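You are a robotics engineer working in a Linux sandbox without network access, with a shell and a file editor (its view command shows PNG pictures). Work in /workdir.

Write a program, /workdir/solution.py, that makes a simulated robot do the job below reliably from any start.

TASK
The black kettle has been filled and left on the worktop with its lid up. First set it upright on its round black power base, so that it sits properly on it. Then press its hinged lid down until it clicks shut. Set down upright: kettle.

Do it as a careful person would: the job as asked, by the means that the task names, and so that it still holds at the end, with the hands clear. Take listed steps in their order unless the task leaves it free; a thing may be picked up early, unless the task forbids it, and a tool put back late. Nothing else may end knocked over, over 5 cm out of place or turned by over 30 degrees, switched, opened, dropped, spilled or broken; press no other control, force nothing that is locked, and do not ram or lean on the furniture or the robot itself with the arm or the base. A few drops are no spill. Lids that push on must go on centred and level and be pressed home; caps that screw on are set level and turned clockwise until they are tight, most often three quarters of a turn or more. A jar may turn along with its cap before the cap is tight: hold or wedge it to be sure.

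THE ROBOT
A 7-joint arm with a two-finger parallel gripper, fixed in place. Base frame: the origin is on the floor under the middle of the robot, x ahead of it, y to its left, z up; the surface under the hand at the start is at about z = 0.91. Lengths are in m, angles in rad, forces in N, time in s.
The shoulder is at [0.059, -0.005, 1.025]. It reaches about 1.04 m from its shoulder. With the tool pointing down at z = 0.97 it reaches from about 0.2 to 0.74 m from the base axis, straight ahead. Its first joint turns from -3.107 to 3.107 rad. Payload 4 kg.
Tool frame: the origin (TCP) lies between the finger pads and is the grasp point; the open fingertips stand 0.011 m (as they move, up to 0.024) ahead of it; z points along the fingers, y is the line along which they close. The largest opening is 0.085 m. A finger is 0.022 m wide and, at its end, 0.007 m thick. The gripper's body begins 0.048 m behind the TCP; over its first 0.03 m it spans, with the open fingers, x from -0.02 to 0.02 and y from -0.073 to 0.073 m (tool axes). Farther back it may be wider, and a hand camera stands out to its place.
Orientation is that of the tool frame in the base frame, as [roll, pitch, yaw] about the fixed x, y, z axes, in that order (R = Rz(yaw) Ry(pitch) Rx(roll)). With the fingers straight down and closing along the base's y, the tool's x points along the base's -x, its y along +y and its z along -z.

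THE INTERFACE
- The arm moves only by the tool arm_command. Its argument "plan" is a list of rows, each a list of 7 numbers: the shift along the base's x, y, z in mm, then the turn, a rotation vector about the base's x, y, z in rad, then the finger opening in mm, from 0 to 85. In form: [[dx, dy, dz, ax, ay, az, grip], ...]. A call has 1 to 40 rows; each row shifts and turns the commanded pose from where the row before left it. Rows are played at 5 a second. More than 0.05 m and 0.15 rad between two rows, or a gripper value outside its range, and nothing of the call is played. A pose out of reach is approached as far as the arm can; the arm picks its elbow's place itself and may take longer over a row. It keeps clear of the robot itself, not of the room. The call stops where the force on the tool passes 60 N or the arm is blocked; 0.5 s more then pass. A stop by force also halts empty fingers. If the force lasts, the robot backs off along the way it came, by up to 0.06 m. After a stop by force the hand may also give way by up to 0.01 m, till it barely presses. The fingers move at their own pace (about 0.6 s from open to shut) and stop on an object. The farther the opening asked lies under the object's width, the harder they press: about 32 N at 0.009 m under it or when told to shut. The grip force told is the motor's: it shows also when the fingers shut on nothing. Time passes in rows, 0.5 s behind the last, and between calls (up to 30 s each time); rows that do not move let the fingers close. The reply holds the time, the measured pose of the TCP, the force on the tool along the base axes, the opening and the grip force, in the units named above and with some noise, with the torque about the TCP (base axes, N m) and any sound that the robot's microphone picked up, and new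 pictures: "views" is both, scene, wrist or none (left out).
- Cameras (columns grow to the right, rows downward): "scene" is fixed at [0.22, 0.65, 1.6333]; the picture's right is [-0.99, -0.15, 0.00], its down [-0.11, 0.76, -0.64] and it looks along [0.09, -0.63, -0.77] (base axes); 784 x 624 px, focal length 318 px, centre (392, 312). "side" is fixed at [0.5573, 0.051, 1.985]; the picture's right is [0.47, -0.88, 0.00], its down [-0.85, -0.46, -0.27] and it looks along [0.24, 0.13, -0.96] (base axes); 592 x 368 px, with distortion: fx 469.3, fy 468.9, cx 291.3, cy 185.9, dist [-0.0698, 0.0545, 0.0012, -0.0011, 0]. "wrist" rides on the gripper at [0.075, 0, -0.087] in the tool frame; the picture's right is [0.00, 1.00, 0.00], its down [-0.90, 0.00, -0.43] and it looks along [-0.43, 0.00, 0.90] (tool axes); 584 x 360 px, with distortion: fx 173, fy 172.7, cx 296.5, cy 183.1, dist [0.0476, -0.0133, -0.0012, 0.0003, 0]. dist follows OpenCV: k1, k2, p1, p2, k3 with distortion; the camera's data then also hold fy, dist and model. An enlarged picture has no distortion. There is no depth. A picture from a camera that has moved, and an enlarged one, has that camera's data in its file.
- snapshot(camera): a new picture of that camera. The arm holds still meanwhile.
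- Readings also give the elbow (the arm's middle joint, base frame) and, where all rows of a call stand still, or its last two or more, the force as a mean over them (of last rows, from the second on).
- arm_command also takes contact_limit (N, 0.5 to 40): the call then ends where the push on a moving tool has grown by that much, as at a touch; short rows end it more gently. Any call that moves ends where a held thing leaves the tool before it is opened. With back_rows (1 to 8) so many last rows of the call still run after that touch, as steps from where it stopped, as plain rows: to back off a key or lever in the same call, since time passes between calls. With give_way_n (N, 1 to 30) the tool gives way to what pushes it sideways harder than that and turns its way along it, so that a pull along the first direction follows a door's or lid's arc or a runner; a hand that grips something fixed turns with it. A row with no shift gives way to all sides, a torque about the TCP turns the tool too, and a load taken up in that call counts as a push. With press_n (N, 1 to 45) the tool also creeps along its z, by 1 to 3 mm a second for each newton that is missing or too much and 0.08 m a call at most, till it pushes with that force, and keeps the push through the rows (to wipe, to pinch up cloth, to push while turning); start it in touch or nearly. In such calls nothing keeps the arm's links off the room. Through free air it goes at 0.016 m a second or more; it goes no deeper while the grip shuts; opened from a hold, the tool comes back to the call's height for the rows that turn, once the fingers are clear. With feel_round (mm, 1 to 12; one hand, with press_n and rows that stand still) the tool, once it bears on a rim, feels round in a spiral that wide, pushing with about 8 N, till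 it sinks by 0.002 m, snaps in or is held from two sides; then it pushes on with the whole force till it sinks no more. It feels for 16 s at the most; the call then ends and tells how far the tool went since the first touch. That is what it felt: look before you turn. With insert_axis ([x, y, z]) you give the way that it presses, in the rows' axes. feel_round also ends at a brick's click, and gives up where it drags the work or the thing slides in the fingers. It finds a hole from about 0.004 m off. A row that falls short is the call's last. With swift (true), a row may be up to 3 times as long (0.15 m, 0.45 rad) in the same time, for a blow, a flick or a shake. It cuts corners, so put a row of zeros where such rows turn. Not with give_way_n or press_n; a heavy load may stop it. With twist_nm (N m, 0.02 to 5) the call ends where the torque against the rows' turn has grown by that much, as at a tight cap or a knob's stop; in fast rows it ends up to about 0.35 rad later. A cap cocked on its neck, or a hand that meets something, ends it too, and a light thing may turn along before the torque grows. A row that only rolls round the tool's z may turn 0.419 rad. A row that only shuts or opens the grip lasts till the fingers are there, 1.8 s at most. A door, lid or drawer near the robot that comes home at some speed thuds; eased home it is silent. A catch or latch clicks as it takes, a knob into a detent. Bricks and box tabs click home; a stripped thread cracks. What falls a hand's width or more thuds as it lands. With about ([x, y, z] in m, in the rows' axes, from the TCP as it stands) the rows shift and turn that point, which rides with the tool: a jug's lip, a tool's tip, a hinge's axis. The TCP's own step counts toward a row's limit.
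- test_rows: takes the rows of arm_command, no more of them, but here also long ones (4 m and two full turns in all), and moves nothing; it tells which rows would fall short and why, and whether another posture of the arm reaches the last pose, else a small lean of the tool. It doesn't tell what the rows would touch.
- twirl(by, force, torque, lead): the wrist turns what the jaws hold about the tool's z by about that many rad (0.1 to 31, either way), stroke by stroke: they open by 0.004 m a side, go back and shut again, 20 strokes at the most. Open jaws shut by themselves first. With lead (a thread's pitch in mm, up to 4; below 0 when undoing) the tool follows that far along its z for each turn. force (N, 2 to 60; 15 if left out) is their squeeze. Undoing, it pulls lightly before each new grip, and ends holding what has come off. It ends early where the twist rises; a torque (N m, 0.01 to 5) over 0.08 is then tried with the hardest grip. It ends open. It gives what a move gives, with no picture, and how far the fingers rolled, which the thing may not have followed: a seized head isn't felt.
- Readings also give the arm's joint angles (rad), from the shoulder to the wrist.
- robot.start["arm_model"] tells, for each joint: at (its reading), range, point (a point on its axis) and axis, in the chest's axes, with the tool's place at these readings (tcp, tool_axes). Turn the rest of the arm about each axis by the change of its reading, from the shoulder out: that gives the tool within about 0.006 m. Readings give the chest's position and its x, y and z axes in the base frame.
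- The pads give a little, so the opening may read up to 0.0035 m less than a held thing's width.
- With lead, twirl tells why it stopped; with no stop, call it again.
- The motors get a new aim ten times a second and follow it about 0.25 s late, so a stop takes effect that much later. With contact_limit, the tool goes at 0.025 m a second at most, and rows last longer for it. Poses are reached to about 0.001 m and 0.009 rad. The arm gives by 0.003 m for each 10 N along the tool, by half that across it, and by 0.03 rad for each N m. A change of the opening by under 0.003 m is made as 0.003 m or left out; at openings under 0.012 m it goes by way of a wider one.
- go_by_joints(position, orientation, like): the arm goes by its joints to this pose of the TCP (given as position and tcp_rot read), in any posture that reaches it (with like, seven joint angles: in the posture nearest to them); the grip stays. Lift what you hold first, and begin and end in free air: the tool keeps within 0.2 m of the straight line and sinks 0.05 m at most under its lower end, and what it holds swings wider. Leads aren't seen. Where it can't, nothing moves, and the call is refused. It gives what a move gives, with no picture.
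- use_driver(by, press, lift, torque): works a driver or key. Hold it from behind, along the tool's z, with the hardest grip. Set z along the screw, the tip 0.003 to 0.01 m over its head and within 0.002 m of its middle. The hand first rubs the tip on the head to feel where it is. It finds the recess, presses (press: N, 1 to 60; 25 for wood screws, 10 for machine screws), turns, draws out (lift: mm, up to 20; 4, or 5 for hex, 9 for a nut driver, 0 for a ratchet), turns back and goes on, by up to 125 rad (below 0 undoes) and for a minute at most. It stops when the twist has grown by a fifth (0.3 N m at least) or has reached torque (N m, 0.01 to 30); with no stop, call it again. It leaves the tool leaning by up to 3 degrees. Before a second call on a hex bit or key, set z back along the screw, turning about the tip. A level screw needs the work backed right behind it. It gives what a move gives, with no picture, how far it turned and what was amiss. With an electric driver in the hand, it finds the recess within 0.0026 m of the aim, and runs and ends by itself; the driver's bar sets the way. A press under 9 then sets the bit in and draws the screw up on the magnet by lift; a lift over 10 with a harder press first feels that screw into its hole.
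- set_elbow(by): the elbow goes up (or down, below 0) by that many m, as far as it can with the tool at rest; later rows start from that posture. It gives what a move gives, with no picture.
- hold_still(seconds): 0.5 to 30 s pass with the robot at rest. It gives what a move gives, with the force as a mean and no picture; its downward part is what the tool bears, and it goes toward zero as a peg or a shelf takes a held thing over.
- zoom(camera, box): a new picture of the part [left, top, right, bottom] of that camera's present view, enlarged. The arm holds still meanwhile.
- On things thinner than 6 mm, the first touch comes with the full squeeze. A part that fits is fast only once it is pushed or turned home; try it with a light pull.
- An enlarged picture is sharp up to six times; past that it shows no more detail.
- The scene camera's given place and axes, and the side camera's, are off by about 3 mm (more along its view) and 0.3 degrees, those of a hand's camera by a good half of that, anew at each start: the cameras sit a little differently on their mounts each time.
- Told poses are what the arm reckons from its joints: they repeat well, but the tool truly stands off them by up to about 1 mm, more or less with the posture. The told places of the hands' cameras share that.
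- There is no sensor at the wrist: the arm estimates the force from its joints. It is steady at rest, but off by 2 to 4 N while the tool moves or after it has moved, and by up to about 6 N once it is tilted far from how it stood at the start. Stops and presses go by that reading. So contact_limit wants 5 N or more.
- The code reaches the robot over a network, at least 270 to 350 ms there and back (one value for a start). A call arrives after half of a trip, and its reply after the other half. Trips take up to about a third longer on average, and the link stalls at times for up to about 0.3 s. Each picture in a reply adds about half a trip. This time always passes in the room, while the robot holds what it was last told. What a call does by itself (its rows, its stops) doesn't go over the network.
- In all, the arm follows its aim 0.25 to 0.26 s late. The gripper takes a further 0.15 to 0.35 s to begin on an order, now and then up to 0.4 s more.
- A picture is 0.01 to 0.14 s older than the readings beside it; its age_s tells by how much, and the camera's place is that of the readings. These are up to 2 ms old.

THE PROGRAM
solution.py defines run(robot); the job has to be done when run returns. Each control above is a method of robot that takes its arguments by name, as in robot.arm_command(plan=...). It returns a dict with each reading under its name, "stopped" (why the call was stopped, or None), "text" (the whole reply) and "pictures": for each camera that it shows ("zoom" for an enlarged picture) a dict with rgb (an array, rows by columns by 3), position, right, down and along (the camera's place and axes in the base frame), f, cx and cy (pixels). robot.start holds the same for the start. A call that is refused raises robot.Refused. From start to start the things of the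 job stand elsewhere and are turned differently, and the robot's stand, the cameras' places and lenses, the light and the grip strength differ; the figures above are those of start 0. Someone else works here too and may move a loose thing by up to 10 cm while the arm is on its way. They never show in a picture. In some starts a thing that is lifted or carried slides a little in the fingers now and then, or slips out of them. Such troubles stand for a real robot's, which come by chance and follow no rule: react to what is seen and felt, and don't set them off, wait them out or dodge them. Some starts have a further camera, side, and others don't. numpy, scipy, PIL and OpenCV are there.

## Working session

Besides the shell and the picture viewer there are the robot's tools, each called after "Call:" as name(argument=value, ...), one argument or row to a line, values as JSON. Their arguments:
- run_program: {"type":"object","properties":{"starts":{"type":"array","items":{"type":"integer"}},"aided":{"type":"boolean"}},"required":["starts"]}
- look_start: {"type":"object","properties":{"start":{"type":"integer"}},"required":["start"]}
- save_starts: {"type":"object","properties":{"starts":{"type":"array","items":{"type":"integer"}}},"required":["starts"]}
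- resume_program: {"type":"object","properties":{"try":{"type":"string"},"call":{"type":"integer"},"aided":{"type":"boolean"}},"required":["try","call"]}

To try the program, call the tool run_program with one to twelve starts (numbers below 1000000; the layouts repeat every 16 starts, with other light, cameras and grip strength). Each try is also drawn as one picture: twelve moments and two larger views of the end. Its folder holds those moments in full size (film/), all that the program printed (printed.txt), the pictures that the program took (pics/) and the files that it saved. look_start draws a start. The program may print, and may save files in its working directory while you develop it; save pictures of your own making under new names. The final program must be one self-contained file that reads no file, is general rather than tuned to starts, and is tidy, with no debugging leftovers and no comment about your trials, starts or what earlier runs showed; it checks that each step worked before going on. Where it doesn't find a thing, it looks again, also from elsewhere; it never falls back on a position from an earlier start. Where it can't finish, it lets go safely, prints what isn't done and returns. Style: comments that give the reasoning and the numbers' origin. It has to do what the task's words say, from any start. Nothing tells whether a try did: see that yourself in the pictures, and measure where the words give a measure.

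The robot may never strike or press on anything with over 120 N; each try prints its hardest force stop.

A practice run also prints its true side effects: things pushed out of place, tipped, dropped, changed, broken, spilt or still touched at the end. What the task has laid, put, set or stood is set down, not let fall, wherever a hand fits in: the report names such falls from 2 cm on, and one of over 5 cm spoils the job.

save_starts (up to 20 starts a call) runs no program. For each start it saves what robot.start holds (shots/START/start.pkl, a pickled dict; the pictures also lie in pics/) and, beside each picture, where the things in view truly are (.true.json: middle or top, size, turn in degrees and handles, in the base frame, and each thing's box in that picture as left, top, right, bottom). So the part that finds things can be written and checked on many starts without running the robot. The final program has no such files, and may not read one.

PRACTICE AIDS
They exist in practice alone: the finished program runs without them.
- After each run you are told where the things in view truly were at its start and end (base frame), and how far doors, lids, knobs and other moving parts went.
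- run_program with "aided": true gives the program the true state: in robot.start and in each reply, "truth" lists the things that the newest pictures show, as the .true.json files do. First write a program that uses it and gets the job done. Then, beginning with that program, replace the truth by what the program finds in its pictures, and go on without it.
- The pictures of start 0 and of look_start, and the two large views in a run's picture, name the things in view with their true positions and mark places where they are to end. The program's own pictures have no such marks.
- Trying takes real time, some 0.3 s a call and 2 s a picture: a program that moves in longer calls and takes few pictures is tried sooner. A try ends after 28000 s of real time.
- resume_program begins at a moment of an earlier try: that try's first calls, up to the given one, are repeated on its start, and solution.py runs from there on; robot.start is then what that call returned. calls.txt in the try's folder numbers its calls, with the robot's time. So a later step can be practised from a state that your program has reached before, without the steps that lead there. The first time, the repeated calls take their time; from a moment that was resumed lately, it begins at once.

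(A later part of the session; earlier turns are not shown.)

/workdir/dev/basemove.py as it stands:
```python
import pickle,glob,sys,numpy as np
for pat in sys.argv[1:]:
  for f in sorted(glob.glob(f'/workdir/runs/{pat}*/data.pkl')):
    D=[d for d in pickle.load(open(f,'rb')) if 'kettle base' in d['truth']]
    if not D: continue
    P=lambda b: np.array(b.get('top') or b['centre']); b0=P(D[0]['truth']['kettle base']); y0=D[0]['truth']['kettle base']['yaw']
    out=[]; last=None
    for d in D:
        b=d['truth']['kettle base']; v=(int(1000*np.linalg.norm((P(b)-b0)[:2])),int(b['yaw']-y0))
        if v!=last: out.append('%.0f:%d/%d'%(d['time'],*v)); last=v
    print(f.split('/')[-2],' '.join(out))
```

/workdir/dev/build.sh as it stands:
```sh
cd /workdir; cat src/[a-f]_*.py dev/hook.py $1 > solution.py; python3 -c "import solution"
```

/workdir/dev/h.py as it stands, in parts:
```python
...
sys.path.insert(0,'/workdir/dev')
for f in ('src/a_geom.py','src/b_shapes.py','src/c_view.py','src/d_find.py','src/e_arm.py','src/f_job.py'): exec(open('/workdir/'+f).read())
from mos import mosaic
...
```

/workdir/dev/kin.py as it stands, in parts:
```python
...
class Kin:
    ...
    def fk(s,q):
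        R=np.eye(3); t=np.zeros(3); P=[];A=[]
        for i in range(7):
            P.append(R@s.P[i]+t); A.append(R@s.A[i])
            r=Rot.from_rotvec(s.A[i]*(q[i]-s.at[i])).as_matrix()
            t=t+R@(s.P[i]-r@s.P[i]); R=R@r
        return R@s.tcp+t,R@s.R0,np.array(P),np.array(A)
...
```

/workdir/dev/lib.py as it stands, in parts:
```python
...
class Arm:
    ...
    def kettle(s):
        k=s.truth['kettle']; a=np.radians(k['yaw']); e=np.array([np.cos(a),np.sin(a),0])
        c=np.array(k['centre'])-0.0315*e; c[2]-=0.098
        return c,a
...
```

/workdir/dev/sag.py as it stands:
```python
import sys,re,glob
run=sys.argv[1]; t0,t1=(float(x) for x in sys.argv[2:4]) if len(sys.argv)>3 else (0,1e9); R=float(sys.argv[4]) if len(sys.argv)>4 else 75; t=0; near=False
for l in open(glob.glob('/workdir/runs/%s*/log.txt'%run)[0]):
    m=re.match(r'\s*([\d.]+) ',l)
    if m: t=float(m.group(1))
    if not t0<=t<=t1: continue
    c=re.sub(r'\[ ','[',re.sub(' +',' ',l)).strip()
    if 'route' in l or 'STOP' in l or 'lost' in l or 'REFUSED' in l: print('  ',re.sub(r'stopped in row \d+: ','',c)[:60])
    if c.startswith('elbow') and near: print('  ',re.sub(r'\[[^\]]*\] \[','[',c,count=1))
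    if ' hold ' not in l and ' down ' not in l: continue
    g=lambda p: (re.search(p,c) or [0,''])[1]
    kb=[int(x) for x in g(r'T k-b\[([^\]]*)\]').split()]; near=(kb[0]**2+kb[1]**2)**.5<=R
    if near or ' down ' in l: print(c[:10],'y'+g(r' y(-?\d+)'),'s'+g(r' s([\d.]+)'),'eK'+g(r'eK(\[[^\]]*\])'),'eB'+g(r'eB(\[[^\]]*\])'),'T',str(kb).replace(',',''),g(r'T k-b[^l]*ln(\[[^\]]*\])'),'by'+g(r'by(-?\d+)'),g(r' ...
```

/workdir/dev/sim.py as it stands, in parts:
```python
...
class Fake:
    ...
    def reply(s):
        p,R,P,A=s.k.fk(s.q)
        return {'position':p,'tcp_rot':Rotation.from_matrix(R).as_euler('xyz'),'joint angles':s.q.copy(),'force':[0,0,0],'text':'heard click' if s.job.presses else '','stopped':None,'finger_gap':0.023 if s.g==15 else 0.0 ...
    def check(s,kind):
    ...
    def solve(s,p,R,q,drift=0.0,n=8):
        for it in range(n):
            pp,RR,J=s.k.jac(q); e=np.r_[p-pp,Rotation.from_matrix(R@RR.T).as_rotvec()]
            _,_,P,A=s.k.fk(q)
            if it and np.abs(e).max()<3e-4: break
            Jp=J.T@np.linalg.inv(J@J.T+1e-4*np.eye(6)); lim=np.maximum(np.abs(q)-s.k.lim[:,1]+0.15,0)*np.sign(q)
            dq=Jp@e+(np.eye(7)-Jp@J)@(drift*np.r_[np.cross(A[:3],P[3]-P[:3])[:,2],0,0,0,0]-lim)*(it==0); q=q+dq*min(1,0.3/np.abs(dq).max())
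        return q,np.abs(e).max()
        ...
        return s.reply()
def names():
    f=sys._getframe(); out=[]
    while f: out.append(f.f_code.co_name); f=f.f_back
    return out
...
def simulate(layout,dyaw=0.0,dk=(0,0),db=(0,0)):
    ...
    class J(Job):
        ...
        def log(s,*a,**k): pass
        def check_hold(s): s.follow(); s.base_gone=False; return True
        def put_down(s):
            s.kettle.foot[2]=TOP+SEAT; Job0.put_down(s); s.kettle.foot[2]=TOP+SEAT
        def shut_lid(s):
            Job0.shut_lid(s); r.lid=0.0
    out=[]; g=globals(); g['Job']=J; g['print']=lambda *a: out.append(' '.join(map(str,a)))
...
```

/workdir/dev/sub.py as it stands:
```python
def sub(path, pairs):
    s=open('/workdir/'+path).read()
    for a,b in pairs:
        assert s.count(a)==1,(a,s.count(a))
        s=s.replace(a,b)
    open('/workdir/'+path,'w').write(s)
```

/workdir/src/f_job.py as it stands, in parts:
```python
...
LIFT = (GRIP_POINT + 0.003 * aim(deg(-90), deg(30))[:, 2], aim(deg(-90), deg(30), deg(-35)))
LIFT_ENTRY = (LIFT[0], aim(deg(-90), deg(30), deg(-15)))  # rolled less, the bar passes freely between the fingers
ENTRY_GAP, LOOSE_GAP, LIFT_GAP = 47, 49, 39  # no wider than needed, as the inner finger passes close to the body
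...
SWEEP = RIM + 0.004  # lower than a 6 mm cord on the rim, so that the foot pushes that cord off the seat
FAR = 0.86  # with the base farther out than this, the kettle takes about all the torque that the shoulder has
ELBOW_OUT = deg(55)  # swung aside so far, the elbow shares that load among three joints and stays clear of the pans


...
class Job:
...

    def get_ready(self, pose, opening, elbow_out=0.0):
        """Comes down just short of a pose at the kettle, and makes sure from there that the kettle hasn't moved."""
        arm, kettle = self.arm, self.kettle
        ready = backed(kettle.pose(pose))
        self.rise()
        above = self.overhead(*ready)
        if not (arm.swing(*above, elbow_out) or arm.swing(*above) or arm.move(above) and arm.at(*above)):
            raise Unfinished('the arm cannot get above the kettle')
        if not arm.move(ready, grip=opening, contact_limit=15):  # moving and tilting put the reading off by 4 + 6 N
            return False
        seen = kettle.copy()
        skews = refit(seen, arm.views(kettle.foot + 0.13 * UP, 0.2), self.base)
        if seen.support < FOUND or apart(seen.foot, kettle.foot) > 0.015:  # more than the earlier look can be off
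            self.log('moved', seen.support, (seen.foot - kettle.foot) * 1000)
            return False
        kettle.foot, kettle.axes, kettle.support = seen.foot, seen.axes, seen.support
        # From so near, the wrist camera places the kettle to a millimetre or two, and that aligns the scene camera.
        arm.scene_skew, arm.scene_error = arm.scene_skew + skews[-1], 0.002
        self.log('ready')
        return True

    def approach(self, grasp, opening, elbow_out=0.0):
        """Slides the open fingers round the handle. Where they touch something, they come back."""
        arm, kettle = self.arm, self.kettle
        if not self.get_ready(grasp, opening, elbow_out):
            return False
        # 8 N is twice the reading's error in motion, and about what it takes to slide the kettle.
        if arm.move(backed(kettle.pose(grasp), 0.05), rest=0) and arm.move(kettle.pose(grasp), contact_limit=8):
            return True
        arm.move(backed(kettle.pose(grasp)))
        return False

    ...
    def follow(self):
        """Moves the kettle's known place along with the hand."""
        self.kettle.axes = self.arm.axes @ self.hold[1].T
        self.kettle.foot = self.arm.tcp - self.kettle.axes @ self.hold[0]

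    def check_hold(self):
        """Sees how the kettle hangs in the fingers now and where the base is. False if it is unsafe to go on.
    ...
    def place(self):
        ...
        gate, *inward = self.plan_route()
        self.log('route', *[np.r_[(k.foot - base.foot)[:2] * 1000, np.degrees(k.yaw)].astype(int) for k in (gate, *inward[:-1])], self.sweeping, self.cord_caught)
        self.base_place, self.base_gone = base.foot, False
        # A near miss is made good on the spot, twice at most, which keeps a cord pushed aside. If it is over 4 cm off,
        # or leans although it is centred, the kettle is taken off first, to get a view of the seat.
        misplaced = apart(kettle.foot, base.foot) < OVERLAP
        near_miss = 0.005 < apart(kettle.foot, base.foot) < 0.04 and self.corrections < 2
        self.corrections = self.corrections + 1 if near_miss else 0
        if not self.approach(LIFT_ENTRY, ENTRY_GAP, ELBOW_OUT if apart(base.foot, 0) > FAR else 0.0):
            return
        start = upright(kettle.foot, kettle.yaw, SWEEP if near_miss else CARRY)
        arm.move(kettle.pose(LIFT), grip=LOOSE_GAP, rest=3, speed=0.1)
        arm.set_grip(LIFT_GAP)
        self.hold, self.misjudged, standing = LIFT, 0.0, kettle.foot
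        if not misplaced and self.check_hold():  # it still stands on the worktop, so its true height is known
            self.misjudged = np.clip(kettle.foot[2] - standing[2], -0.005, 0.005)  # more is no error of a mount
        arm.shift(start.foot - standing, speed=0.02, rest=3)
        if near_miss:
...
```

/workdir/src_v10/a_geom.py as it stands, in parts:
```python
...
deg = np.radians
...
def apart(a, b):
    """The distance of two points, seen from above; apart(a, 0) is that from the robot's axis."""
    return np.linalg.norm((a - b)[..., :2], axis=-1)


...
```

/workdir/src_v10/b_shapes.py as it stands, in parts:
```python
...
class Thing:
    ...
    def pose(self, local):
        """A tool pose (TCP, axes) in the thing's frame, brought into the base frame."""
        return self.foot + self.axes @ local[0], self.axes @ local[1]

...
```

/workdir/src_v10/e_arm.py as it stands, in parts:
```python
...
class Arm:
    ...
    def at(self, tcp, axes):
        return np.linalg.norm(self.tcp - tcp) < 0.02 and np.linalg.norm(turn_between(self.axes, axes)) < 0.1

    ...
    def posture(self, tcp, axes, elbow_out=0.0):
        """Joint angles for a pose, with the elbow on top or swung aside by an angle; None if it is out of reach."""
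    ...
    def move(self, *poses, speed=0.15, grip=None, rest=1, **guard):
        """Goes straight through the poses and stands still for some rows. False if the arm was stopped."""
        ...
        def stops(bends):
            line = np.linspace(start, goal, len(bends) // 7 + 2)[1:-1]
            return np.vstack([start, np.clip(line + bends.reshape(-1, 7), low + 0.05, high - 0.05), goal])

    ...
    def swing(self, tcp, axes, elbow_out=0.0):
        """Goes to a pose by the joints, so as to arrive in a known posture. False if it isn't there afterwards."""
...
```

```bash
cd /workdir && cat > /tmp/p.py <<'E'
exec(open('dev/sub.py').read())
sub('src/f_job.py',[
('''FAR = 0.86  # with the base farther out than this, the kettle takes about all the torque that the shoulder has
ELBOW_OUT = deg(55)  # swung aside so far, the elbow shares that load among three joints and stays clear of the pans
''','''
# With the base far out, the kettle takes about all the torque that the shoulder has, and sags. Swinging the elbow
# aside eases that by a fifth. It goes to the left, as on the right the forearm would line up with the hand, where
# the wrist's joints wander to their stops.
FAR = 0.86
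ELBOW_OUT = deg(-55)
'''),
('''    def get_ready(self, pose, opening, elbow_out=0.0):''','''    def get_ready(self, pose, opening, elbows=()):'''),
('''        """Comes down just short of a pose at the kettle, and makes sure from there that the kettle hasn't moved."""
''','''        """Comes down just short of a pose at the kettle, and makes sure from there that the kettle hasn't moved.
        The elbow stands at the first of the given angles that the arm finds a way to, or else on top."""
'''),
('''        if not (arm.swing(*above, elbow_out) or arm.swing(*above) or arm.move(above) and arm.at(*above)):
''','''        if not (any(arm.swing(*above, angle) for angle in (*elbows, 0.0)) or arm.move(above) and arm.at(*above)):
'''),
('''    def approach(self, grasp, opening, elbow_out=0.0):''','''    def approach(self, grasp, opening, elbows=()):'''),
('''        if not self.get_ready(grasp, opening, elbow_out):''','''        if not self.get_ready(grasp, opening, elbows):'''),
('''        if not self.approach(LIFT_ENTRY, ENTRY_GAP, ELBOW_OUT if apart(base.foot, 0) > FAR else 0.0):
''','''        # The elbow starts as far out as the wrist allows at the handle; a little is enough to settle the side.
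        elbows = [angle for angle in (ELBOW_OUT, 0.6 * ELBOW_OUT) if arm.posture(*kettle.pose(LIFT), angle) is not None]
        if not self.approach(LIFT_ENTRY, ENTRY_GAP, [*elbows, ELBOW_OUT / 4] if apart(base.foot, 0) > FAR else []):
'''),
])
sub('dev/sim.py',[('''def names():''','''    def set_elbow(s,by):
        p,R,P,A=s.k.fk(s.q); z=P[3][2]+by
        for i in range(60):
            s.q,e=s.solve(p,R,s.q,0.6*np.sign(by)); s.check('elbow')
            if (s.k.fk(s.q)[2][3][2]-z)*np.sign(by)>0: break
        return s.reply()
def names():'''),("""        def check_hold(s): s.follow(); s.base_gone=False; return True""","""        def check_hold(s):
            s.follow(); s.base_gone=False
            if VERBOSE: sys.stdout.write('hold %s %.2f\\n'%(r.q.round(1),s.arm.reading['elbow'][2]))
            return True""")])
E
python3 /tmp/p.py; cd dev; V=1 python3 sim.py 13 7 2>&1 | cut -c1-170 | head -70; python3 sim.py 4 5 6 8 9 | cut -c1-250
```

```text
13    0  swings 14 short 0.000 {}
['survey'] [-1.8 -0.2 -1.4  1.1 -0.2  2.1 -2.8] [-0.2 -0.4  0.   1.8 -0.1  0.9  0.1] [ 0.44 -0.08  1.28]
['find_kettle'] [-0.2 -0.4  0.   1.8 -0.1  0.9  0.1] [ 0.2 -0.5 -0.   2.   0.1  0.7 -0.1] [0.42 0.05 1.28]
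['find_base'] [ 0.2 -0.5 -0.   2.   0.1  0.7 -0.1] [-0.3  0.   0.   1.5 -0.1  0.8  0.1] [ 0.6  -0.15  1.28]
['get_ready'] [-0.3  0.   0.   1.5 -0.1  0.8  0.1] [-0.2  0.   0.2  1.5 -0.7  1.1  1.2] [ 0.57 -0.02  1.28]
['get_ready'] [-0.2  0.   0.2  1.5 -0.7  1.1  1.2] [-0.1  0.3  0.6  1.3 -1.2  1.8  1.9] [0.56 0.06 1.28]
hold [-0.1  0.6  0.3  1.8 -1.4  1.2  2.9] 1.38
hold [-0.1  0.5  0.2  1.8 -1.3  1.2  2.8] 1.40
hold [ 0.3  0.5  0.7  1.9 -1.6  1.1  2.7] 1.40
hold [ 0.7  0.6  1.   1.9 -1.9  0.9  2.6] 1.38
hold [ 0.8  0.6  1.1  1.9 -2.   0.7  2.4] 1.36
hold [ 0.7  0.7  1.1  1.8 -2.   0.7  2.3] 1.35
hold [ 0.5  0.7  1.   1.7 -1.9  0.8  2.3] 1.34
hold [ 0.4  0.7  1.   1.6 -1.9  0.8  2.3] 1.33
hold [ 0.3  0.8  1.   1.5 -1.9  0.8  2.2] 1.32
hold [ 0.3  0.8  1.   1.4 -1.9  0.9  2.2] 1.30
hold [ 0.2  0.9  1.   1.3 -1.8  0.9  2.1] 1.29
['find_kettle'] [ 0.1  0.   0.6  1.6 -0.8  0.8  1.3] [-0.3 -0.1  0.   1.7 -0.1  0.4  0.1] [ 0.6  -0.15  1.28]
['find_base'] [-0.3 -0.1  0.   1.7 -0.1  0.4  0.1] [ 0.1  0.  -0.6  1.5  0.4  0.8 -0.5] [0.55 0.27 1.28]
['find_base'] [ 0.1  0.  -0.6  1.5  0.4  0.8 -0.5] [ 0.5  0.3 -0.   1.3  1.   1.4 -1.4] [0.61 0.03 1.28]
['get_ready'] [ 0.5  0.3 -0.   1.3  1.   1.4 -1.4] [-0.  -0.2  0.8  1.7 -0.   0.5 -0.1] [ 0.39 -0.41  1.29]
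['get_ready'] [-0.  -0.2  0.8  1.7 -0.   0.5 -0.1] [-0.6  0.   0.   1.7 -1.3  0.8  1.5] [ 0.61 -0.13  1.28]
['find_kettle'] [-0.8  0.1  0.1  1.5 -1.1  1.1  1.4] [-0.6  0.   0.   1.6 -0.6  0.7  0.8] [ 0.58 -0.2   1.26]
['find_kettle'] [-0.6  0.   0.   1.6 -0.6  0.7  0.8] [-0.3 -0.1  0.   1.7 -0.1  0.4  0.1] [ 0.6  -0.15  1.28]
['find_base'] [-0.3 -0.1  0.   1.7 -0.1  0.4  0.1] [ 0.1  0.  -0.6  1.5  0.4  0.8 -0.5] [0.55 0.27 1.28]
['find_base'] [ 0.1  0.  -0.6  1.5  0.4  0.8 -0.5] [ 0.5  0.3 -0.   1.3  1.   1.4 -1.4] [0.61 0.03 1.28]
 7    0  swings 17 short 0.000 {'cupb': (19, 'place/approach/get_ready:swing'), 'limit': (-6, 'place/carry:rows')}
 4    0  swings 17 short 0.000 {}
 5    0  swings 16 short 0.000 {}
 6    0  swings 22 short 0.000 {'kettle': (18, 'shut_lid/shut_lid/get_ready:swing'), 'limit': (-105, 'swivel:rows')}
 8    0  swings 16 short 0.000 {}
 9    0  swings 26 short 0.000 {}
```

```bash
cd /workdir && for f in runs/04[3-9]*/log.txt runs/05*/log.txt runs/06[5]*/log.txt; do r=$(echo $f | cut -d/ -f2); s=${r#*start}; echo "L$((s%16)) $r $(grep ' hold ' $f | sed -E 's/.* q\[(.*)\]/\1/' | awk '{if(NR==1)a=$0; if($7>m7||NR==1)m7=$7; if($7<n7||NR==1)n7=$7; if($5>m5||NR==1)m5=$5; if($5<n5||NR==1)n5=$5; b=$0} END{print "first",a,"| last",b,"| q5",n5,m5,"q7",n7,m7}' | sed -E 's/ +/ /g')"; done | sort -V | cut -c1-150
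```

```text
L0 046_start112 first | last | q5 q7 
L0 047_start112 first | last | q5 q7 
L0 048_start112 first | last | q5 q7 
L0 049_start112 first | last | q5 q7 
L0 054_start224 first 0.2 0.6 -0.1 1.6 -1.5 0.4 2.5 | last 0.5 0.8 0.9 1.5 -1.6 0.6 1.8 | q5 -2.2 -1.3 q7 1.8 2.9
L0 056_start224 first | last | q5 q7 
L0 057_start112 first 0.2 0.6 -0.1 1.6 -1.6 0.4 2.6 | last -0.1 0.6 0.2 1.5 -1.5 0.6 2.4 | q5 -2.2 -1.5 q7 2.4 3.
L0 057_start224 first 0.2 0.6 -0.1 1.6 -1.5 0.4 2.5 | last 0. 0.6 0.4 1.5 -1.6 0.6 2.3 | q5 -2.3 -1.5 q7 2.3 3.
L0 065_start320 first 0.2 0.6 -0.1 1.7 -1.8 0.4 2.7 | last 0.2 0.6 0.6 1.6 -1.8 0.7 2.4 | q5 -2.3 -1.6 q7 2.4 2.9
L1 050_start129 first -0.1 0.6 -0.2 1.6 -1. 1.4 2.8 | last -0.3 0.5 0.2 1.7 -1.6 0.6 2.5 | q5 -2.2 -1. q7 2.4 2.9
L2 044_start2 first -1.8 -0.5 -2. 2.1 1. -0.5 -0.6 | last -2.6 -0.7 -2. 1.7 1.4 -0.9 -1. | q5 1. 1.4 q7 -1. -0.5
L2 045_start34 first 0. 0.4 -0.7 2.1 -0.7 -0.4 1.4 | last -0.1 0.5 -0.1 1.7 -0.2 0. 0.9 | q5 -0.7 0.1 q7 0.8 1.5
L2 065_start306 first -0. 0.5 -0.7 2.1 -0.5 -0.5 1.3 | last -0.3 0.5 -0.3 1.8 -0. -0.2 0.7 | q5 -0.7 0.2 q7 0.7 1.5
L4 065_start308 first -0.8 1.1 -1.3 1.6 -0. 0.9 2. | last -0.8 1. -1.1 1.4 -0.3 0.3 1.8 | q5 -0.9 -0. q7 1.6 2.3
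L6 050_start118 first -0.6 1. -1.3 1.5 -0.1 0.7 1.9 | last -0.6 0.9 -0.8 1.3 -0.1 0.3 1.4 | q5 -0.4 -0.1 q7 1.4 1.9
L6 065_start310 first -0.5 1.1 -1.2 1.4 -0. 0.8 2. | last -0.7 1. -1.1 1.4 -1.1 -0.3 2.5 | q5 -1.2 -0. q7 1.6 2.6
L7 050_start119 first -1.1 0.9 -1.4 1.8 -0. 0.6 1.9 | last -0.5 0.7 -0.5 1.4 -0.5 0.1 1.5 | q5 -0.6 -0. q7 1.5 1.9
L7 065_start311 first -1. 1.1 -1.4 1.7 0. 0.8 2. | last 2.3 -1. 2. 1.3 0.4 0.4 1.2 | q5 -1.5 0.4 q7 1.2 3.1
L8 051_start40 first 0.7 0.6 0.3 1.5 1.5 0.1 -1.1 | last -0.5 0.7 -0.5 1.5 1.9 -0.1 -0.8 | q5 0.6 2.2 q7 -1.1 0.8
L9 050_start121 first -1.2 1. -1.6 2. 0. 0.7 1.9 | last -0.5 0.7 -0.6 1.5 -0.9 0. 1.9 | q5 -0.9 0. q7 1.5 1.9
L11 051_start43 first -0.1 0.8 -0.1 1.2 2.2 -1.6 -0.5 | last 0.1 0.6 0.5 1.6 -1.7 0.9 2.6 | q5 -2.1 2.2 q7 -0.5 3.
L12 050_start124 first -0.3 0.6 -0.2 1.5 -0.8 1.6 2.8 | last 0.7 0.7 1.1 1.9 -2.3 0.8 2.6 | q5 -2.7 -0.8 q7 2.6 3.
L13 043_start13 first -1. 1. -1.4 1.7 0. 0.6 1.8 | last -0.3 0.8 -0.1 1.2 2.4 -0.2 -1.6 | q5 -2.2 2.4 q7 -1.6 2.7
L13 043_start109 first -1. 1. -1.4 1.7 0. 0.6 1.8 | last -0.3 0.7 -0.3 1.4 -0.1 0.1 0.9 | q5 -0.1 0. q7 0.9 1.8
L13 044_start13 first -1. 1. -1.4 1.7 0. 0.6 1.8 | last -0.2 0.7 -0. 1.3 -0.1 0.2 0.8 | q5 -0.2 0. q7 0.8 1.8
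L13 044_start45 first -1. 1. -1.4 1.7 0. 0.6 1.8 | last -0.5 0.8 -0.5 1.3 -0.1 0.1 1.2 | q5 -0.1 0. q7 1.2 1.8
L13 045_start61 first -1. 1. -1.4 1.7 0. 0.6 1.8 | last -0.3 0.7 -0.3 1.4 -0.3 -0. 1.1 | q5 -0.3 0. q7 1.1 1.8
L13 050_start125 first -1. 1. -1.4 1.7 0. 0.6 1.8 | last -0.2 0.8 -0.2 1.2 -0.1 0.2 0.8 | q5 -0.2 0. q7 0.8 1.8
L13 054_start221 first -1. 1. -1.4 1.7 0. 0.6 1.8 | last -0.5 0.8 -0.5 1.4 -0.4 -0.1 1.5 | q5 -0.4 0. q7 1.4 1.8
L13 055_start221 first | last | q5 q7 
L13 057_start125 first -1. 1. -1.4 1.7 0. 0.6 1.8 | last -0.3 0.7 -0.2 1.3 -0.3 0.2 1. | q5 -0.3 0. q7 1. 2.
L13 057_start221 first -1. 1. -1.4 1.7 0. 0.6 1.8 | last -0.6 0.9 -0.7 1.2 0.8 0.2 0.3 | q5 -0.3 0.9 q7 0.3 1.9
L14 044_start14 first 0.4 0.4 -0.1 1.8 2.4 0.2 -1.8 | last -0.8 1.4 -1.7 1.1 1.1 0.7 1. | q5 1.1 2.7 q7 -2. 1.
L14 045_start14 first 0.4 0.4 -0.1 1.8 2.4 0.2 -1.9 | last -0.8 0.7 -0.8 1.5 2.4 -0.4 -1.1 | q5 2.4 2.7 q7 -1.9 -0.9
L14 045_start46 first 0.4 0.4 -0.1 1.8 2.4 0.2 -1.9 | last -0.7 0.7 -0.7 1.5 2.5 -0.4 -1.3 | q5 2.4 2.7 q7 -1.9 -1.
L14 045_start62 first 0.4 0.4 -0. 1.8 2.4 0.2 -1.9 | last -0.8 0.7 -0.7 1.5 2.4 -0.4 -1.1 | q5 2.3 2.7 q7 -1.9 -0.9
L14 065_start318 first 0.2 0.5 -0.3 1.9 2.5 0.4 -2. | last -0.6 0.6 -0.3 1.4 2.2 -0.8 -0.9 | q5 1.6 2.5 q7 -2. -0.3
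```

```bash
cd /workdir && sh dev/build.sh && awk 'length>120{print FILENAME": "FNR}' src/*.py
```

```text
src/f_job.py: 456
```

Call:
run_program(
  starts=[317,125,311,308],
  aided=true,
)

```text
start 317: the program ran to its end; ended at 368 s after 178 calls; force stops 0; side effects: none; picture: runs/066_start317/film.png
truly, at the start (base frame, m): kettle middle [0.68, 0.1, 1.008], turned 157.0 degrees; kettle base top [0.887, -0.221, 0.927], turned 52.0 degrees; kettle lid middle [0.659, 0.108, 1.166], turned to 81.9 degrees (shut 0.0, open 82.0); hob power key middle [0.367, -0.063, 0.916], slid to -0.0 (shut 0.0, open 0.002); hob minus key middle [0.339, -0.091, 0.916], slid to -0.0 (shut 0.0, open 0.002); hob plus key middle [0.31, -0.12, 0.916], slid to -0.0 (shut 0.0, open 0.002); hob one zone key middle [0.268, -0.162, 0.916], slid to -0.0 (shut 0.0, open 0.002); pan lid middle [0.438, -0.269, 1.021], turned -135.0 degrees; hob two zone key middle [0.24, -0.19, 0.916], slid to -0.0 (shut 0.0, open 0.002); hob three zone key middle [0.211, -0.218, 0.916], slid to -0.0 (shut 0.0, open 0.002); saucepan middle [0.422, -0.322, 0.967], turned -107.0 degrees; hob four zone key middle [0.183, -0.247, 0.916], slid to -0.0 (shut 0.0, open 0.002); kettle switch middle [0.695, 0.198, 0.932], turned to -0.0 degrees (shut 0.0, open 14.0); pan lid middle [0.643, -0.325, 1.031], turned -135.0 degrees
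truly, at the end (base frame, m): kettle middle [0.883, -0.214, 1.024], turned 113.0 degrees; kettle lid middle [0.893, -0.24, 1.125], turned to -0.0 degrees (shut 0.0, open 82.0); pan lid middle [0.643, -0.325, 1.031], turned -135.0 degrees; pan lid middle [0.438, -0.269, 1.021], turned -135.0 degrees
truly, parts that move: kettle lid turns from 0 (shut) to 82 (open) degrees: 81.9 at the start, -0 to 81.9 on the way, -0 at the end; hob power key slides from 0 (shut) to 2 (open) mm: -0 at the start, -0 to -0 on the way, -0 at the end; hob minus key slides from 0 (shut) to 2 (open) mm: -0 at the start, -0 to -0 on the way, -0 at the end; hob plus key slides from 0 (shut) to 2 (open) mm: -0 at the start, -0 to -0 on the way, -0 at the end; hob one zone key slides from 0 (shut) to 2 (open) mm: -0 at the start, -0 to -0 on the way, -0 at the end; hob two zone key slides from 0 (shut) to 2 (open) mm: -0 at the start, -0 to -0 on the way, -0 at the end; hob three zone key slides from 0 (shut) to 2 (open) mm: -0 at the start, -0 to -0 on the way, -0 at the end; hob four zone key slides from 0 (shut) to 2 (open) mm: -0 at the start, -0 to -0 on the way, -0 at the end
Done: the kettle sits on its base, and its lid has clicked shut.

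start 125: the program ran to its end; ended at 458 s after 210 calls; force stops 0; side effects: none; picture: runs/066_start125/film.png
truly, at the start (base frame, m): kettle middle [0.68, 0.1, 1.008], turned 157.0 degrees; kettle base top [0.887, -0.221, 0.927], turned 52.0 degrees; kettle lid middle [0.659, 0.108, 1.166], turned to 81.9 degrees (shut 0.0, open 82.0); hob power key middle [0.367, -0.063, 0.916], slid to -0.0 (shut 0.0, open 0.002); hob minus key middle [0.339, -0.091, 0.916], slid to -0.0 (shut 0.0, open 0.002); hob plus key middle [0.31, -0.12, 0.916], slid to -0.0 (shut 0.0, open 0.002); hob one zone key middle [0.268, -0.162, 0.916], slid to -0.0 (shut 0.0, open 0.002); pan lid middle [0.438, -0.269, 1.021], turned -135.0 degrees; hob two zone key middle [0.24, -0.19, 0.916], slid to -0.0 (shut 0.0, open 0.002); hob three zone key middle [0.211, -0.218, 0.916], slid to -0.0 (shut 0.0, open 0.002); saucepan middle [0.422, -0.322, 0.967], turned -107.0 degrees; dryer dial middle [0.371, -0.043, 0.762], turned to 0.0 degrees (shut 0.0, open 300.0); hob four zone key middle [0.183, -0.247, 0.916], slid to -0.0 (shut 0.0, open 0.002); kettle switch middle [0.695, 0.198, 0.932], turned to -0.0 degrees (shut 0.0, open 14.0); pan lid middle [0.643, -0.325, 1.031], turned -135.0 degrees
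truly, at the end (base frame, m): kettle middle [0.881, -0.21, 1.024], turned 126.0 degrees; kettle base top [0.899, -0.241, 0.927], turned 71.0 degrees; kettle lid middle [0.897, -0.233, 1.125], turned to -0.0 degrees (shut 0.0, open 82.0); pan lid middle [0.643, -0.325, 1.031], turned -135.0 degrees; pan lid middle [0.438, -0.269, 1.021], turned -135.0 degrees
truly, parts that move: kettle lid turns from 0 (shut) to 82 (open) degrees: 81.9 at the start, -0 to 82 on the way, -0 at the end; hob power key slides from 0 (shut) to 2 (open) mm: -0 at the start, -0 to -0 on the way, -0 at the end; hob minus key slides from 0 (shut) to 2 (open) mm: -0 at the start, -0 to -0 on the way, -0 at the end; hob plus key slides from 0 (shut) to 2 (open) mm: -0 at the start, -0 to -0 on the way, -0 at the end; hob one zone key slides from 0 (shut) to 2 (open) mm: -0 at the start, -0 to -0 on the way, -0 at the end; hob two zone key slides from 0 (shut) to 2 (open) mm: -0 at the start, -0 to -0 on the way, -0 at the end; hob three zone key slides from 0 (shut) to 2 (open) mm: -0 at the start, -0 to -0 on the way, -0 at the end; dryer dial turns from 0 (shut) to 300 (open) degrees: 0 at the start, 0 to 0 on the way, 0 at the end
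Done: the kettle sits on its base, and its lid has clicked shut.

start 311: the program ran to its end; ended at 285 s after 127 calls; force stops 0; side effects: none; picture: runs/066_start311/film.png
truly, at the start (base frame, m): kettle middle [0.634, 0.078, 1.008], turned -169.0 degrees; kettle base top [0.893, -0.135, 0.927], turned 144.0 degrees; kettle lid middle [0.613, 0.074, 1.166], turned to 81.9 degrees (shut 0.0, open 82.0); hob power key middle [0.332, -0.028, 0.916], slid to -0.0 (shut 0.0, open 0.002); hob minus key middle [0.303, -0.056, 0.916], slid to -0.0 (shut 0.0, open 0.002); hob plus key middle [0.275, -0.084, 0.916], slid to -0.0 (shut 0.0, open 0.002); pan lid middle [0.403, -0.233, 1.021], turned -135.0 degrees; hob one zone key middle [0.233, -0.127, 0.916], slid to -0.0 (shut 0.0, open 0.002); hob two zone key middle [0.204, -0.155, 0.916], slid to -0.0 (shut 0.0, open 0.002); saucepan middle [0.387, -0.287, 0.967], turned -107.0 degrees; kettle switch middle [0.593, 0.169, 0.932], turned to -0.0 degrees (shut 0.0, open 14.0); hob three zone key middle [0.176, -0.183, 0.916], slid to -0.0 (shut 0.0, open 0.002); dryer dial middle [0.336, -0.008, 0.762], turned to 0.0 degrees (shut 0.0, open 300.0); hob four zone key middle [0.148, -0.211, 0.916], slid to -0.0 (shut 0.0, open 0.002); pan lid middle [0.608, -0.29, 1.031], turned -135.0 degrees; stew pan middle [0.608, -0.29, 0.964], turned -135.0 degrees
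truly, at the end (base frame, m): kettle middle [0.885, -0.105, 1.024], turned 106.0 degrees; kettle base top [0.893, -0.135, 0.927], turned 144.0 degrees; kettle lid middle [0.892, -0.132, 1.125], turned to -0.0 degrees (shut 0.0, open 82.0); toaster browning dial middle [0.892, 0.119, 0.948], turned to 100.0 degrees (shut 0.0, open 250.0)
truly, parts that move: kettle lid turns from 0 (shut) to 82 (open) degrees: 81.9 at the start, -0 to 81.9 on the way, -0 at the end; hob power key slides from 0 (shut) to 2 (open) mm: -0 at the start, -0 to -0 on the way, -0 at the end; hob minus key slides from 0 (shut) to 2 (open) mm: -0 at the start, -0 to -0 on the way, -0 at the end; hob plus key slides from 0 (shut) to 2 (open) mm: -0 at the start, -0 to -0 on the way, -0 at the end; hob one zone key slides from 0 (shut) to 2 (open) mm: -0 at the start, -0 to -0 on the way, -0 at the end; hob two zone key slides from 0 (shut) to 2 (open) mm: -0 at the start, -0 to -0 on the way, -0 at the end; kettle switch turns from 0 (shut) to 14 (open) degrees: -0 at the start, -0 to -0 on the way, 0 at the end; hob three zone key slides from 0 (shut) to 2 (open) mm: -0 at the start, -0 to -0 on the way, -0 at the end
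Done: the kettle sits on its base, and its lid has clicked shut.

start 308: the program ran to its end; ended at 358 s after 159 calls; force stops 0; side effects: none; picture: runs/066_start308/film.png
truly, at the start (base frame, m): kettle middle [0.661, 0.187, 1.008], turned 178.0 degrees; kettle base top [0.882, -0.136, 0.927], turned -22.0 degrees; kettle lid middle [0.639, 0.188, 1.166], turned to 81.9 degrees (shut 0.0, open 82.0); hob power key middle [0.367, -0.063, 0.916], slid to -0.0 (shut 0.0, open 0.002); hob minus key middle [0.339, -0.091, 0.916], slid to -0.0 (shut 0.0, open 0.002); kettle switch middle [0.641, 0.285, 0.932], turned to -0.0 degrees (shut 0.0, open 14.0); hob plus key middle [0.31, -0.12, 0.916], slid to -0.0 (shut 0.0, open 0.002); pan lid middle [0.438, -0.269, 1.021], turned -135.0 degrees; hob one zone key middle [0.268, -0.162, 0.916], slid to -0.0 (shut 0.0, open 0.002); saucepan middle [0.422, -0.322, 0.967], turned -107.0 degrees; hob two zone key middle [0.24, -0.19, 0.916], slid to -0.0 (shut 0.0, open 0.002); pan lid middle [0.643, -0.325, 1.031], turned -135.0 degrees
truly, at the end (base frame, m): kettle middle [0.873, -0.105, 1.024], turned 109.0 degrees; kettle base top [0.882, -0.136, 0.927], turned -22.0 degrees; kettle lid middle [0.882, -0.132, 1.125], turned to -0.0 degrees (shut 0.0, open 82.0)
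truly, parts that move: kettle lid turns from 0 (shut) to 82 (open) degrees: 81.9 at the start, -0 to 82 on the way, -0 at the end; hob power key slides from 0 (shut) to 2 (open) mm: -0 at the start, -0 to -0 on the way, -0 at the end; hob minus key slides from 0 (shut) to 2 (open) mm: -0 at the start, -0 to -0 on the way, -0 at the end; kettle switch turns from 0 (shut) to 14 (open) degrees: -0 at the start, -0 to -0 on the way, 0 at the end; hob plus key slides from 0 (shut) to 2 (open) mm: -0 at the start, -0 to -0 on the way, -0 at the end; hob one zone key slides from 0 (shut) to 2 (open) mm: -0 at the start, -0 to -0 on the way, -0 at the end; hob two zone key slides from 0 (shut) to 2 (open) mm: -0 at the start, -0 to -0 on the way, -0 at the end; toaster browning dial turns from 0 (shut) to 250 (open) degrees: 100 at the start, 100 to 100 on the way, 100 at the end
Done: the kettle sits on its base, and its lid has clicked shut.
```

```bash
cd /workdir && cp final_v3.py solution.py; python3 dev/basemove.py 066; for r in 066_start317 066_start125; do echo "== $r"; python3 dev/sag.py $r 0 1000 400 | cut -c1-135; done
```

```text
066_start125 13:0/0 157:1/1 163:3/2 198:3/3 251:12/9 255:17/13 283:18/13 342:20/16 349:23/17 373:23/19
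066_start308 13:0/0
066_start311 13:0/0
066_start317 13:0/0 158:0/1 165:1/1 185:3/3 191:13/11 211:15/13 267:15/19 270:15/23
== 066_start317
   23.8 route [-92.0, 188.0, 126.0] [-26.0, 53.0, 126.0] [5.0, 
56.3 hold  y157 s0.53 eK[2 3 -2] eB[1 2] T [-179 307 2] [1. 0.6] by52 F[1 4 -1] g44.9/23 q3 0.4
61.7 hold  y160 s0.51 eK[2 5 -2] eB[2 2] T [-175 310 43] [2.2 1.2] by52 F[2 1 -13] g44.9/23 q3 0.4
   elbow -0.094 [0. 0.5 0.4 1.8 -1.3 1.3 2.8] dz 0.0 tcp [-0.1 0. -0.1] 66.2
69.8 hold  y149 s0.39 eK[5 5 -2] eB[3 3] T [-143 267 39] [0.3 -0.1] by52 F[1 2 -14] g44.5/23 q3 0.4
   elbow -0.091 [0. 0.5 0.4 1.7 -1.4 1.1 2.6] dz 0.0 tcp [0.1 0. -0.1] 74.2
78.6 hold  y133 s0.42 eK[3 4 -2] eB[2 3] T [-118 218 40] [-0.3 -0.7] by52 F[0 4 -13] g44.5/23 q3 0.4
   elbow -0.09 [0.1 0.5 0.4 1.8 -1.5 0.9 2.5] dz 0.0 tcp [-0.1 0. 0.3] 83.1
85.9 hold  y128 s0.48 eK[3 5 -3] eB[2 3] T [-94 188 41] [1.1 -1.2] by52 F[0 1 -14] g44.5/23 q3 0.4
   elbow -0.088 [0.1 0.5 0.4 1.7 -1.5 0.8 2.5] dz -0.0 tcp [0.2 -0.1 -0.2] 90.3
93.5 hold  y128 s0.47 eK[4 5 -2] eB[2 3] T [-84 172 30] [1.2 -1.5] by52 F[0 1 -12] g44.5/23 q3 0.4
   elbow -0.089 [0.1 0.5 0.4 1.7 -1.5 0.8 2.5] dz -0.001 tcp [0.4 0. 0.3] 97.8
100.1 hold y127 s0.46 eK[3 3 -2] eB[2 3] T [-78 156 28] [0.6 -1.6] by52 F[1 2 -13] g44.5/23 q3 0.4
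   elbow -0.087 [0.1 0.5 0.4 1.7 -1.5 0.8 2.4] dz 0.0 tcp [-0.1 0.2 0. ] 104.4
106.6 hold y127 s0.45 eK[4 3 -2] eB[2 3] T [-69 137 30] [1.2 -1.8] by52 F[2 2 -13] g44.5/23 q3 0.4
   elbow -0.086 [0. 0.6 0.4 1.6 -1.5 0.9 2.4] dz 0.0 tcp [0. 0.1 0. ] 110.9
113.1 hold y128 s0.42 eK[3 2 -2] eB[2 3] T [-59 123 30] [0.9 -1.1] by52 F[1 2 -13] g44.5/23 q3 0.5
   elbow -0.084 [0. 0.6 0.4 1.6 -1.5 0.9 2.4] dz 0.0 tcp [0.1 0.1 0. ] 117.3
119.5 hold y127 s0.42 eK[2 3 -3] eB[2 3] T [-50 105 29] [1. -1.] by52 F[0 3 -13] g44.5/24 q3 0.5
   elbow -0.083 [-0. 0.6 0.5 1.5 -1.5 0.9 2.4] dz 0.0 tcp [0. 0. 0.1] 123.8
126.0 hold y128 s0.41 eK[4 2 -2] eB[2 3] T [-41 91 29] [0.3 -0.8] by52 F[1 1 -10] g44.5/23 q3 0.5
   elbow -0.08 [-0. 0.6 0.5 1.5 -1.5 0.9 2.3] dz 0.0 tcp [0. 0.2 0.2] 130.1
132.5 hold y127 s0.45 eK[2 2 -2] eB[3 4] T [-33 73 29] [0.6 -1. ] by52 F[3 3 -13] g43.9/23 q3 0.5
   elbow -0.078 [-0.1 0.7 0.5 1.4 -1.4 0.9 2.3] dz 0.0 tcp [0. 0. 0.] 136.6
139.5 hold y125 s0.46 eK[-2 -2 0] eB[2 3] T [-26 57 28] [-0.5 0.1] by52 F[1 2 -14] g43.9/23 q3 0.5
   elbow -0.076 [-0.1 0.7 0.5 1.4 -1.5 1. 2.3] dz 0.0 tcp [0. 0. 0.1] 143.8
145.8 hold y123 s0.47 eK[-2 -1 1] eB[3 3] T [-19 43 27] [0.1 -0.5] by52 F[0 3 -12] g43.9/22 q3 0.5
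   elbow -0.074 [-0.1 0.7 0.5 1.4 -1.5 1. 2.3] dz 0.0 tcp [0. 0. 0.] 149.9
152.0 hold y127 s0.50 eK[1 0 -1] eB[2 2] T [-3 37 23] [-0.2 -0.1] by52 F[0 1 -13] g43.9/22 q3 0.5
   elbow -0.071 [-0.2 0.8 0.5 1.3 -1.4 1. 2.3] dz 0.0 tcp [0.1 -0.3 -0.4] 156.0
158.0 hold y124 s0.50 eK[-1 -2 1] eB[3 3] T [5 25 23] [-0.2 0.1] by53 F[0 4 -12] g43.9/22 q3 0.4
   elbow -0.069 [-0.2 0.8 0.4 1.2 -1.5 1. 2.3] dz 0.0 tcp [0. -0.1 0. ] 162.1
164.7 hold y119 s0.49 eK[-1 0 0] eB[4 5] T [10 21 23] [0.1 0.6] by53 F[0 3 -11] g43.9/22 q3 0.5
   elbow -0.07 [-0.1 0.8 0.5 1.3 -1.5 0.9 2.2] dz 0.0 tcp [0. 0. 0.] 168.7
171.5 hold y113 s0.48 eK[-3 0 -1] eB[7 7] T [18 16 22] [0.7 2.3] by53 F[0 4 -12] g43.9/22 q3 0.5
   elbow -0.072 [-0. 0.8 0.5 1.3 -1.5 0.7 2.1] dz -0.001 tcp [0.1 0. 0.4] 175.7
178.9 hold y105 s0.54 eK[-3 2 -1] eB[5 4] T [18 5 30] [1.9 2.3] by53 F[1 4 -12] g43.9/22 q3 0.6
   elbow -0.063 [0.1 0.8 0.6 1.3 -1.4 0.5 1.8] dz 0.0 tcp [0. 0. -0.1] 182.7
185.0 hold y108 s0.49 eK[-5 0 0] eB[3 3] T [16 6 27] [1.3 1.1] by55 F[1 5 -12] g43.6/20 q3 0.7
   elbow -0.059 [0.1 0.8 0.7 1.3 -1.3 0.6 1.7] dz 0.001 tcp [-0.1 0.2 1. ] 188.8
190.6 hold y109 s0.48 eK[2 3 -2] eB[5 5] T [7 13 37] [0.7 1.2] by63 F[2 3 -13] g43.6/20 q3 0.6
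   STOP the force on the tool changed by as much as was asked; 
196.0 down y110 s0.48 eK[0 3 -2] eB[5 7] T [12 14 24] [1.9 2.9] by64 F[0 3 -8] g43.6/20 q3 
   219.9 route [-127.0, 161.0, 115.0] [-20.0, 56.0, 115.0] [6.0
258.3 hold y108 s0.45 eK[-2 2 -2] eB[0 1] T [9 19 22] [-1.3 3.9] by65 F[1 4 -8] g43.9/21 q3 1.3
261.7 hold y110 s0.46 eK[-1 2 -3] eB[2 2] T [12 21 25] [1.3 0.4] by65 F[1 3 -7] g43.9/22 q3 1.4
   elbow 0.039 [0.2 1. 1.2 1.3 1.2 -1.2 -1. ] dz 0.03 tcp [-0.2 -0.5 -0.5] 264.3
266.7 hold y112 s0.43 eK[-1 2 -3] eB[5 -5] T [13 4 32] [1.8 2.5] by71 F[1 3 -14] g43.9/22 q3 1.2
270.1 hold y116 s0.46 eK[-2 0 -2] eB[9 -9] T [16 -1 31] [1.2 2.4] by75 F[1 3 -12] g43.9/22 q3 1.2
   STOP the force on the tool changed by as much as was asked; 
275.3 down y116 s0.46 eK[-2 4 -5] eB[9 -9] T [17 -6 21] [3.7 2.4] by75 F[3 3 -8] g42.8/17 q3 
   STOP the force on the tool changed by as much as was asked; 
== 066_start125
   23.1 route [-123.0, 169.0, 121.0] [-35.0, 48.0, 121.0] [5.0,
55.4 hold  y156 s0.58 eK[1 -3 0] eB[1 0] T [-180 306 2] [1.1 0. ] by52 F[-2 0 1] g44.0/22 q3 0.4
60.9 hold  y157 s0.61 eK[1 -3 -3] eB[1 0] T [-177 307 41] [1.8 -0.6] by52 F[0 -2 -12] g44.5/18 q3 0.4
   elbow -0.093 [0. 0.5 0.4 1.8 -1.3 1.3 2.8] dz 0.0 tcp [0.2 0.1 0.5] 65.4
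69.1 hold  y142 s0.63 eK[0 -3 0] eB[1 0] T [-160 254 35] [-0.5 -0. ] by52 F[-2 -1 -12] g44.5/26 q3 0.4
   elbow -0.094 [0. 0.5 0.4 1.8 -1.5 1.2 2.7] dz 0.0 tcp [0. 0. 0.1] 75.6
79.0 hold  y130 s0.64 eK[1 -3 -1] eB[1 -1] T [-137 206 38] [0.1 0.5] by52 F[-3 0 -14] g44.5/26 q3 0.4
   elbow -0.095 [0. 0.5 0.4 1.8 -1.6 1. 2.7] dz 0.0 tcp [0. 0.1 -0.2] 83.6
87.1 hold  y121 s0.65 eK[2 -2 1] eB[0 0] T [-126 173 36] [-0.4 0.6] by52 F[-1 -2 -12] g44.0/18 q3 0.4
   elbow -0.094 [0.1 0.5 0.4 1.8 -1.7 0.9 2.6] dz 0.0 tcp [-0.4 0.4 0.5] 91.7
94.2 hold  y121 s0.65 eK[1 -3 1] eB[0 0] T [-113 158 24] [-1. 0.7] by52 F[-2 -1 -13] g44.0/18 q3 0.4
   elbow -0.094 [0. 0.5 0.4 1.8 -1.7 0.9 2.6] dz 0.0 tcp [0. 0. 0.] 98.7
101.0 hold y121 s0.67 eK[2 -2 1] eB[0 0] T [-103 142 27] [-0.8 0.3] by52 F[-1 0 -13] g44.0/18 q3 0.4
   elbow -0.093 [0. 0.5 0.4 1.7 -1.6 0.9 2.6] dz 0.0 tcp [-0.1 0. 0. ] 105.5
107.7 hold y120 s0.64 eK[2 -2 0] eB[1 0] T [-96 126 25] [-1. -0.] by52 F[-1 2 -14] g44.5/18 q3 0.4
   elbow -0.091 [-0. 0.6 0.4 1.7 -1.6 1. 2.6] dz -0.001 tcp [0.3 -0.3 -0.5] 112.3
114.5 hold y121 s0.64 eK[2 -2 -3] eB[0 0] T [-81 111 28] [-0.8 0.2] by52 F[0 1 -13] g44.5/19 q3 0.4
   elbow -0.088 [-0. 0.6 0.4 1.6 -1.6 1. 2.5] dz 0.0 tcp [0. 0.1 0.1] 118.9
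121.1 hold y121 s0.63 eK[2 -3 -3] eB[1 -1] T [-70 97 30] [-0.8 0.5] by52 F[0 0 -12] g44.5/19 q3 0.4
   elbow -0.086 [-0.1 0.6 0.4 1.6 -1.6 1. 2.5] dz 0.0 tcp [0. 0. 0.1] 125.5
127.7 hold y122 s0.63 eK[1 -2 -4] eB[1 0] T [-55 83 30] [-0.5 1.1] by52 F[0 0 -11] g44.5/19 q3 0.5
   elbow -0.083 [-0.1 0.7 0.5 1.5 -1.6 1.1 2.5] dz 0.0 tcp [0. 0. 0.1] 134.6
136.9 hold y122 s0.62 eK[2 -2 -4] eB[-2 -3] T [-45 68 31] [-0.7 0.9] by52 F[-3 2 -12] g44.5/19 q3 0.5
   elbow -0.08 [-0.1 0.7 0.5 1.5 -1.6 1.1 2.4] dz -0.002 tcp [-0.1 -0.1 -0.5] 141.1
144.1 hold y124 s0.60 eK[2 -1 -4] eB[-2 -3] T [-31 53 32] [-0.3 1.2] by52 F[-2 1 -14] g44.5/19 q3 0.5
   elbow -0.075 [-0.1 0.7 0.5 1.4 -1.6 1.1 2.4] dz 0.0 tcp [0. -0.1 -0.4] 148.2
150.3 hold y123 s0.56 eK[1 -2 -4] eB[-1 -3] T [-20 43 31] [-0.4 0.4] by52 F[0 2 -14] g44.7/19 q3 0.5
   elbow -0.071 [-0.1 0.7 0.5 1.3 -1.5 1.1 2.3] dz 0.0 tcp [0. 0.2 -0.2] 154.4
156.7 hold y121 s0.51 eK[2 -1 -5] eB[1 -2] T [-11 32 30] [-0. -0.1] by53 F[-2 2 -12] g44.7/20 q3 0.5
   elbow -0.069 [-0.1 0.8 0.5 1.3 -1.5 1.1 2.3] dz -0.001 tcp [-0.3 0.1 -0.8] 160.8
162.9 hold y121 s0.54 eK[-3 -3 -4] eB[2 -1] T [7 26 23] [0.4 0.7] by54 F[0 0 -11] g44.5/26 q3 0.5
   elbow -0.065 [-0.1 0.8 0.5 1.2 -1.5 1.1 2.3] dz 0.0 tcp [0. -0.1 0. ] 167.0
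169.4 hold y116 s0.53 eK[-4 -3 -4] eB[2 -1] T [12 22 23] [0.3 1.7] by54 F[-2 2 -13] g44.0/25 q3 0.5
   elbow -0.066 [-0.1 0.8 0.5 1.2 -1.5 1. 2.2] dz -0.001 tcp [0.3 -0.3 -0.1] 173.6
   STOP the arm was blocked; the commanded pose is now the meas
176.7 hold y113 s0.55 eK[-3 -3 -3] eB[2 -2] T [17 17 23] [0.9 1.7] by54 F[-2 1 -8] g44.0/18 q3 0.6
   STOP the force on the tool changed by as much as was asked; 
180.5 down y113 s0.55 eK[-4 -1 -6] eB[1 -2] T [20 15 24] [3.2 4.1] by55 F[-1 1 -10] g44.0/16 q3 
   206.6 route [-128.0, 160.0, 120.0] [-21.0, 56.0, 120.0] [5.0
245.6 hold y113 s0.54 eK[0 0 -3] eB[1 -2] T [18 19 22] [-0.7 3.4] by55 F[-2 1 -8] g42.8/16 q3 1.3
   elbow 0.029 [0.1 1. 1.2 1.2 1.1 -1.3 -1. ] dz 0.028 tcp [-0.1 -0.1 0. ] 248.2
250.9 hold y116 s0.43 eK[-11 -7 -2] eB[1 0] T [14 17 22] [0.1 2. ] by61 F[-1 2 -13] g44.5/17 q3 1.2
254.6 hold y120 s0.58 eK[-3 -1 -4] eB[1 -1] T [12 13 22] [0.2 1.8] by65 F[0 1 -12] g44.0/24 q3 1.2
   STOP the force on the tool changed by as much as was asked; 
259.6 down y120 s0.58 eK[-7 -1 -6] eB[1 -1] T [16 14 21] [1.3 4.1] by65 F[0 -3 -5] g42.8/14 q3 
   292.3 route [-126.0, 162.0, 115.0] [-20.0, 56.0, 115.0] [6.0
   REFUSED go_by_joints it found no way there; nothing moved [0
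332.2 hold y121 s0.52 eK[-2 -1 -2] eB[2 -2] T [15 18 21] [-0.8 3.3] by65 F[-1 0 -5] g43.5/16 q3 0.5
335.5 hold y120 s0.52 eK[-2 -1 -3] eB[2 -2] T [14 18 23] [0. 0.6] by65 F[-1 0 -7] g43.5/17 q3 0.5
   elbow -0.06 [0. 1.1 1.1 1.1 -2. 1.5 2.2] dz -0.059 tcp [-0.1 0.4 -0.1] 339.1
341.5 hold y125 s0.40 eK[-12 -7 -6] eB[2 -2] T [17 13 22] [0.8 2.6] by68 F[-1 1 -6] g44.0/16 q3 1.1
   STOP the arm was blocked; the commanded pose is now the meas
345.0 hold y127 s0.42 eK[-6 -5 -3] eB[2 -3] T [16 15 21] [-0.2 3.1] by68 F[-4 0 1] g44.0/15 q3 1.1
348.8 hold y130 s0.52 eK[-3 -2 -3] eB[1 -2] T [14 13 21] [0.1 2.3] by69 F[-2 2 -4] g44.5/20 q3 1.1
   STOP the force on the tool changed by as much as was asked; 
354.8 down y130 s0.52 eK[10 7 -3] eB[0 -2] T [5 5 18] [1.2 -0.4] by71 F[-2 -1 4] g43.5/4 q3 
```

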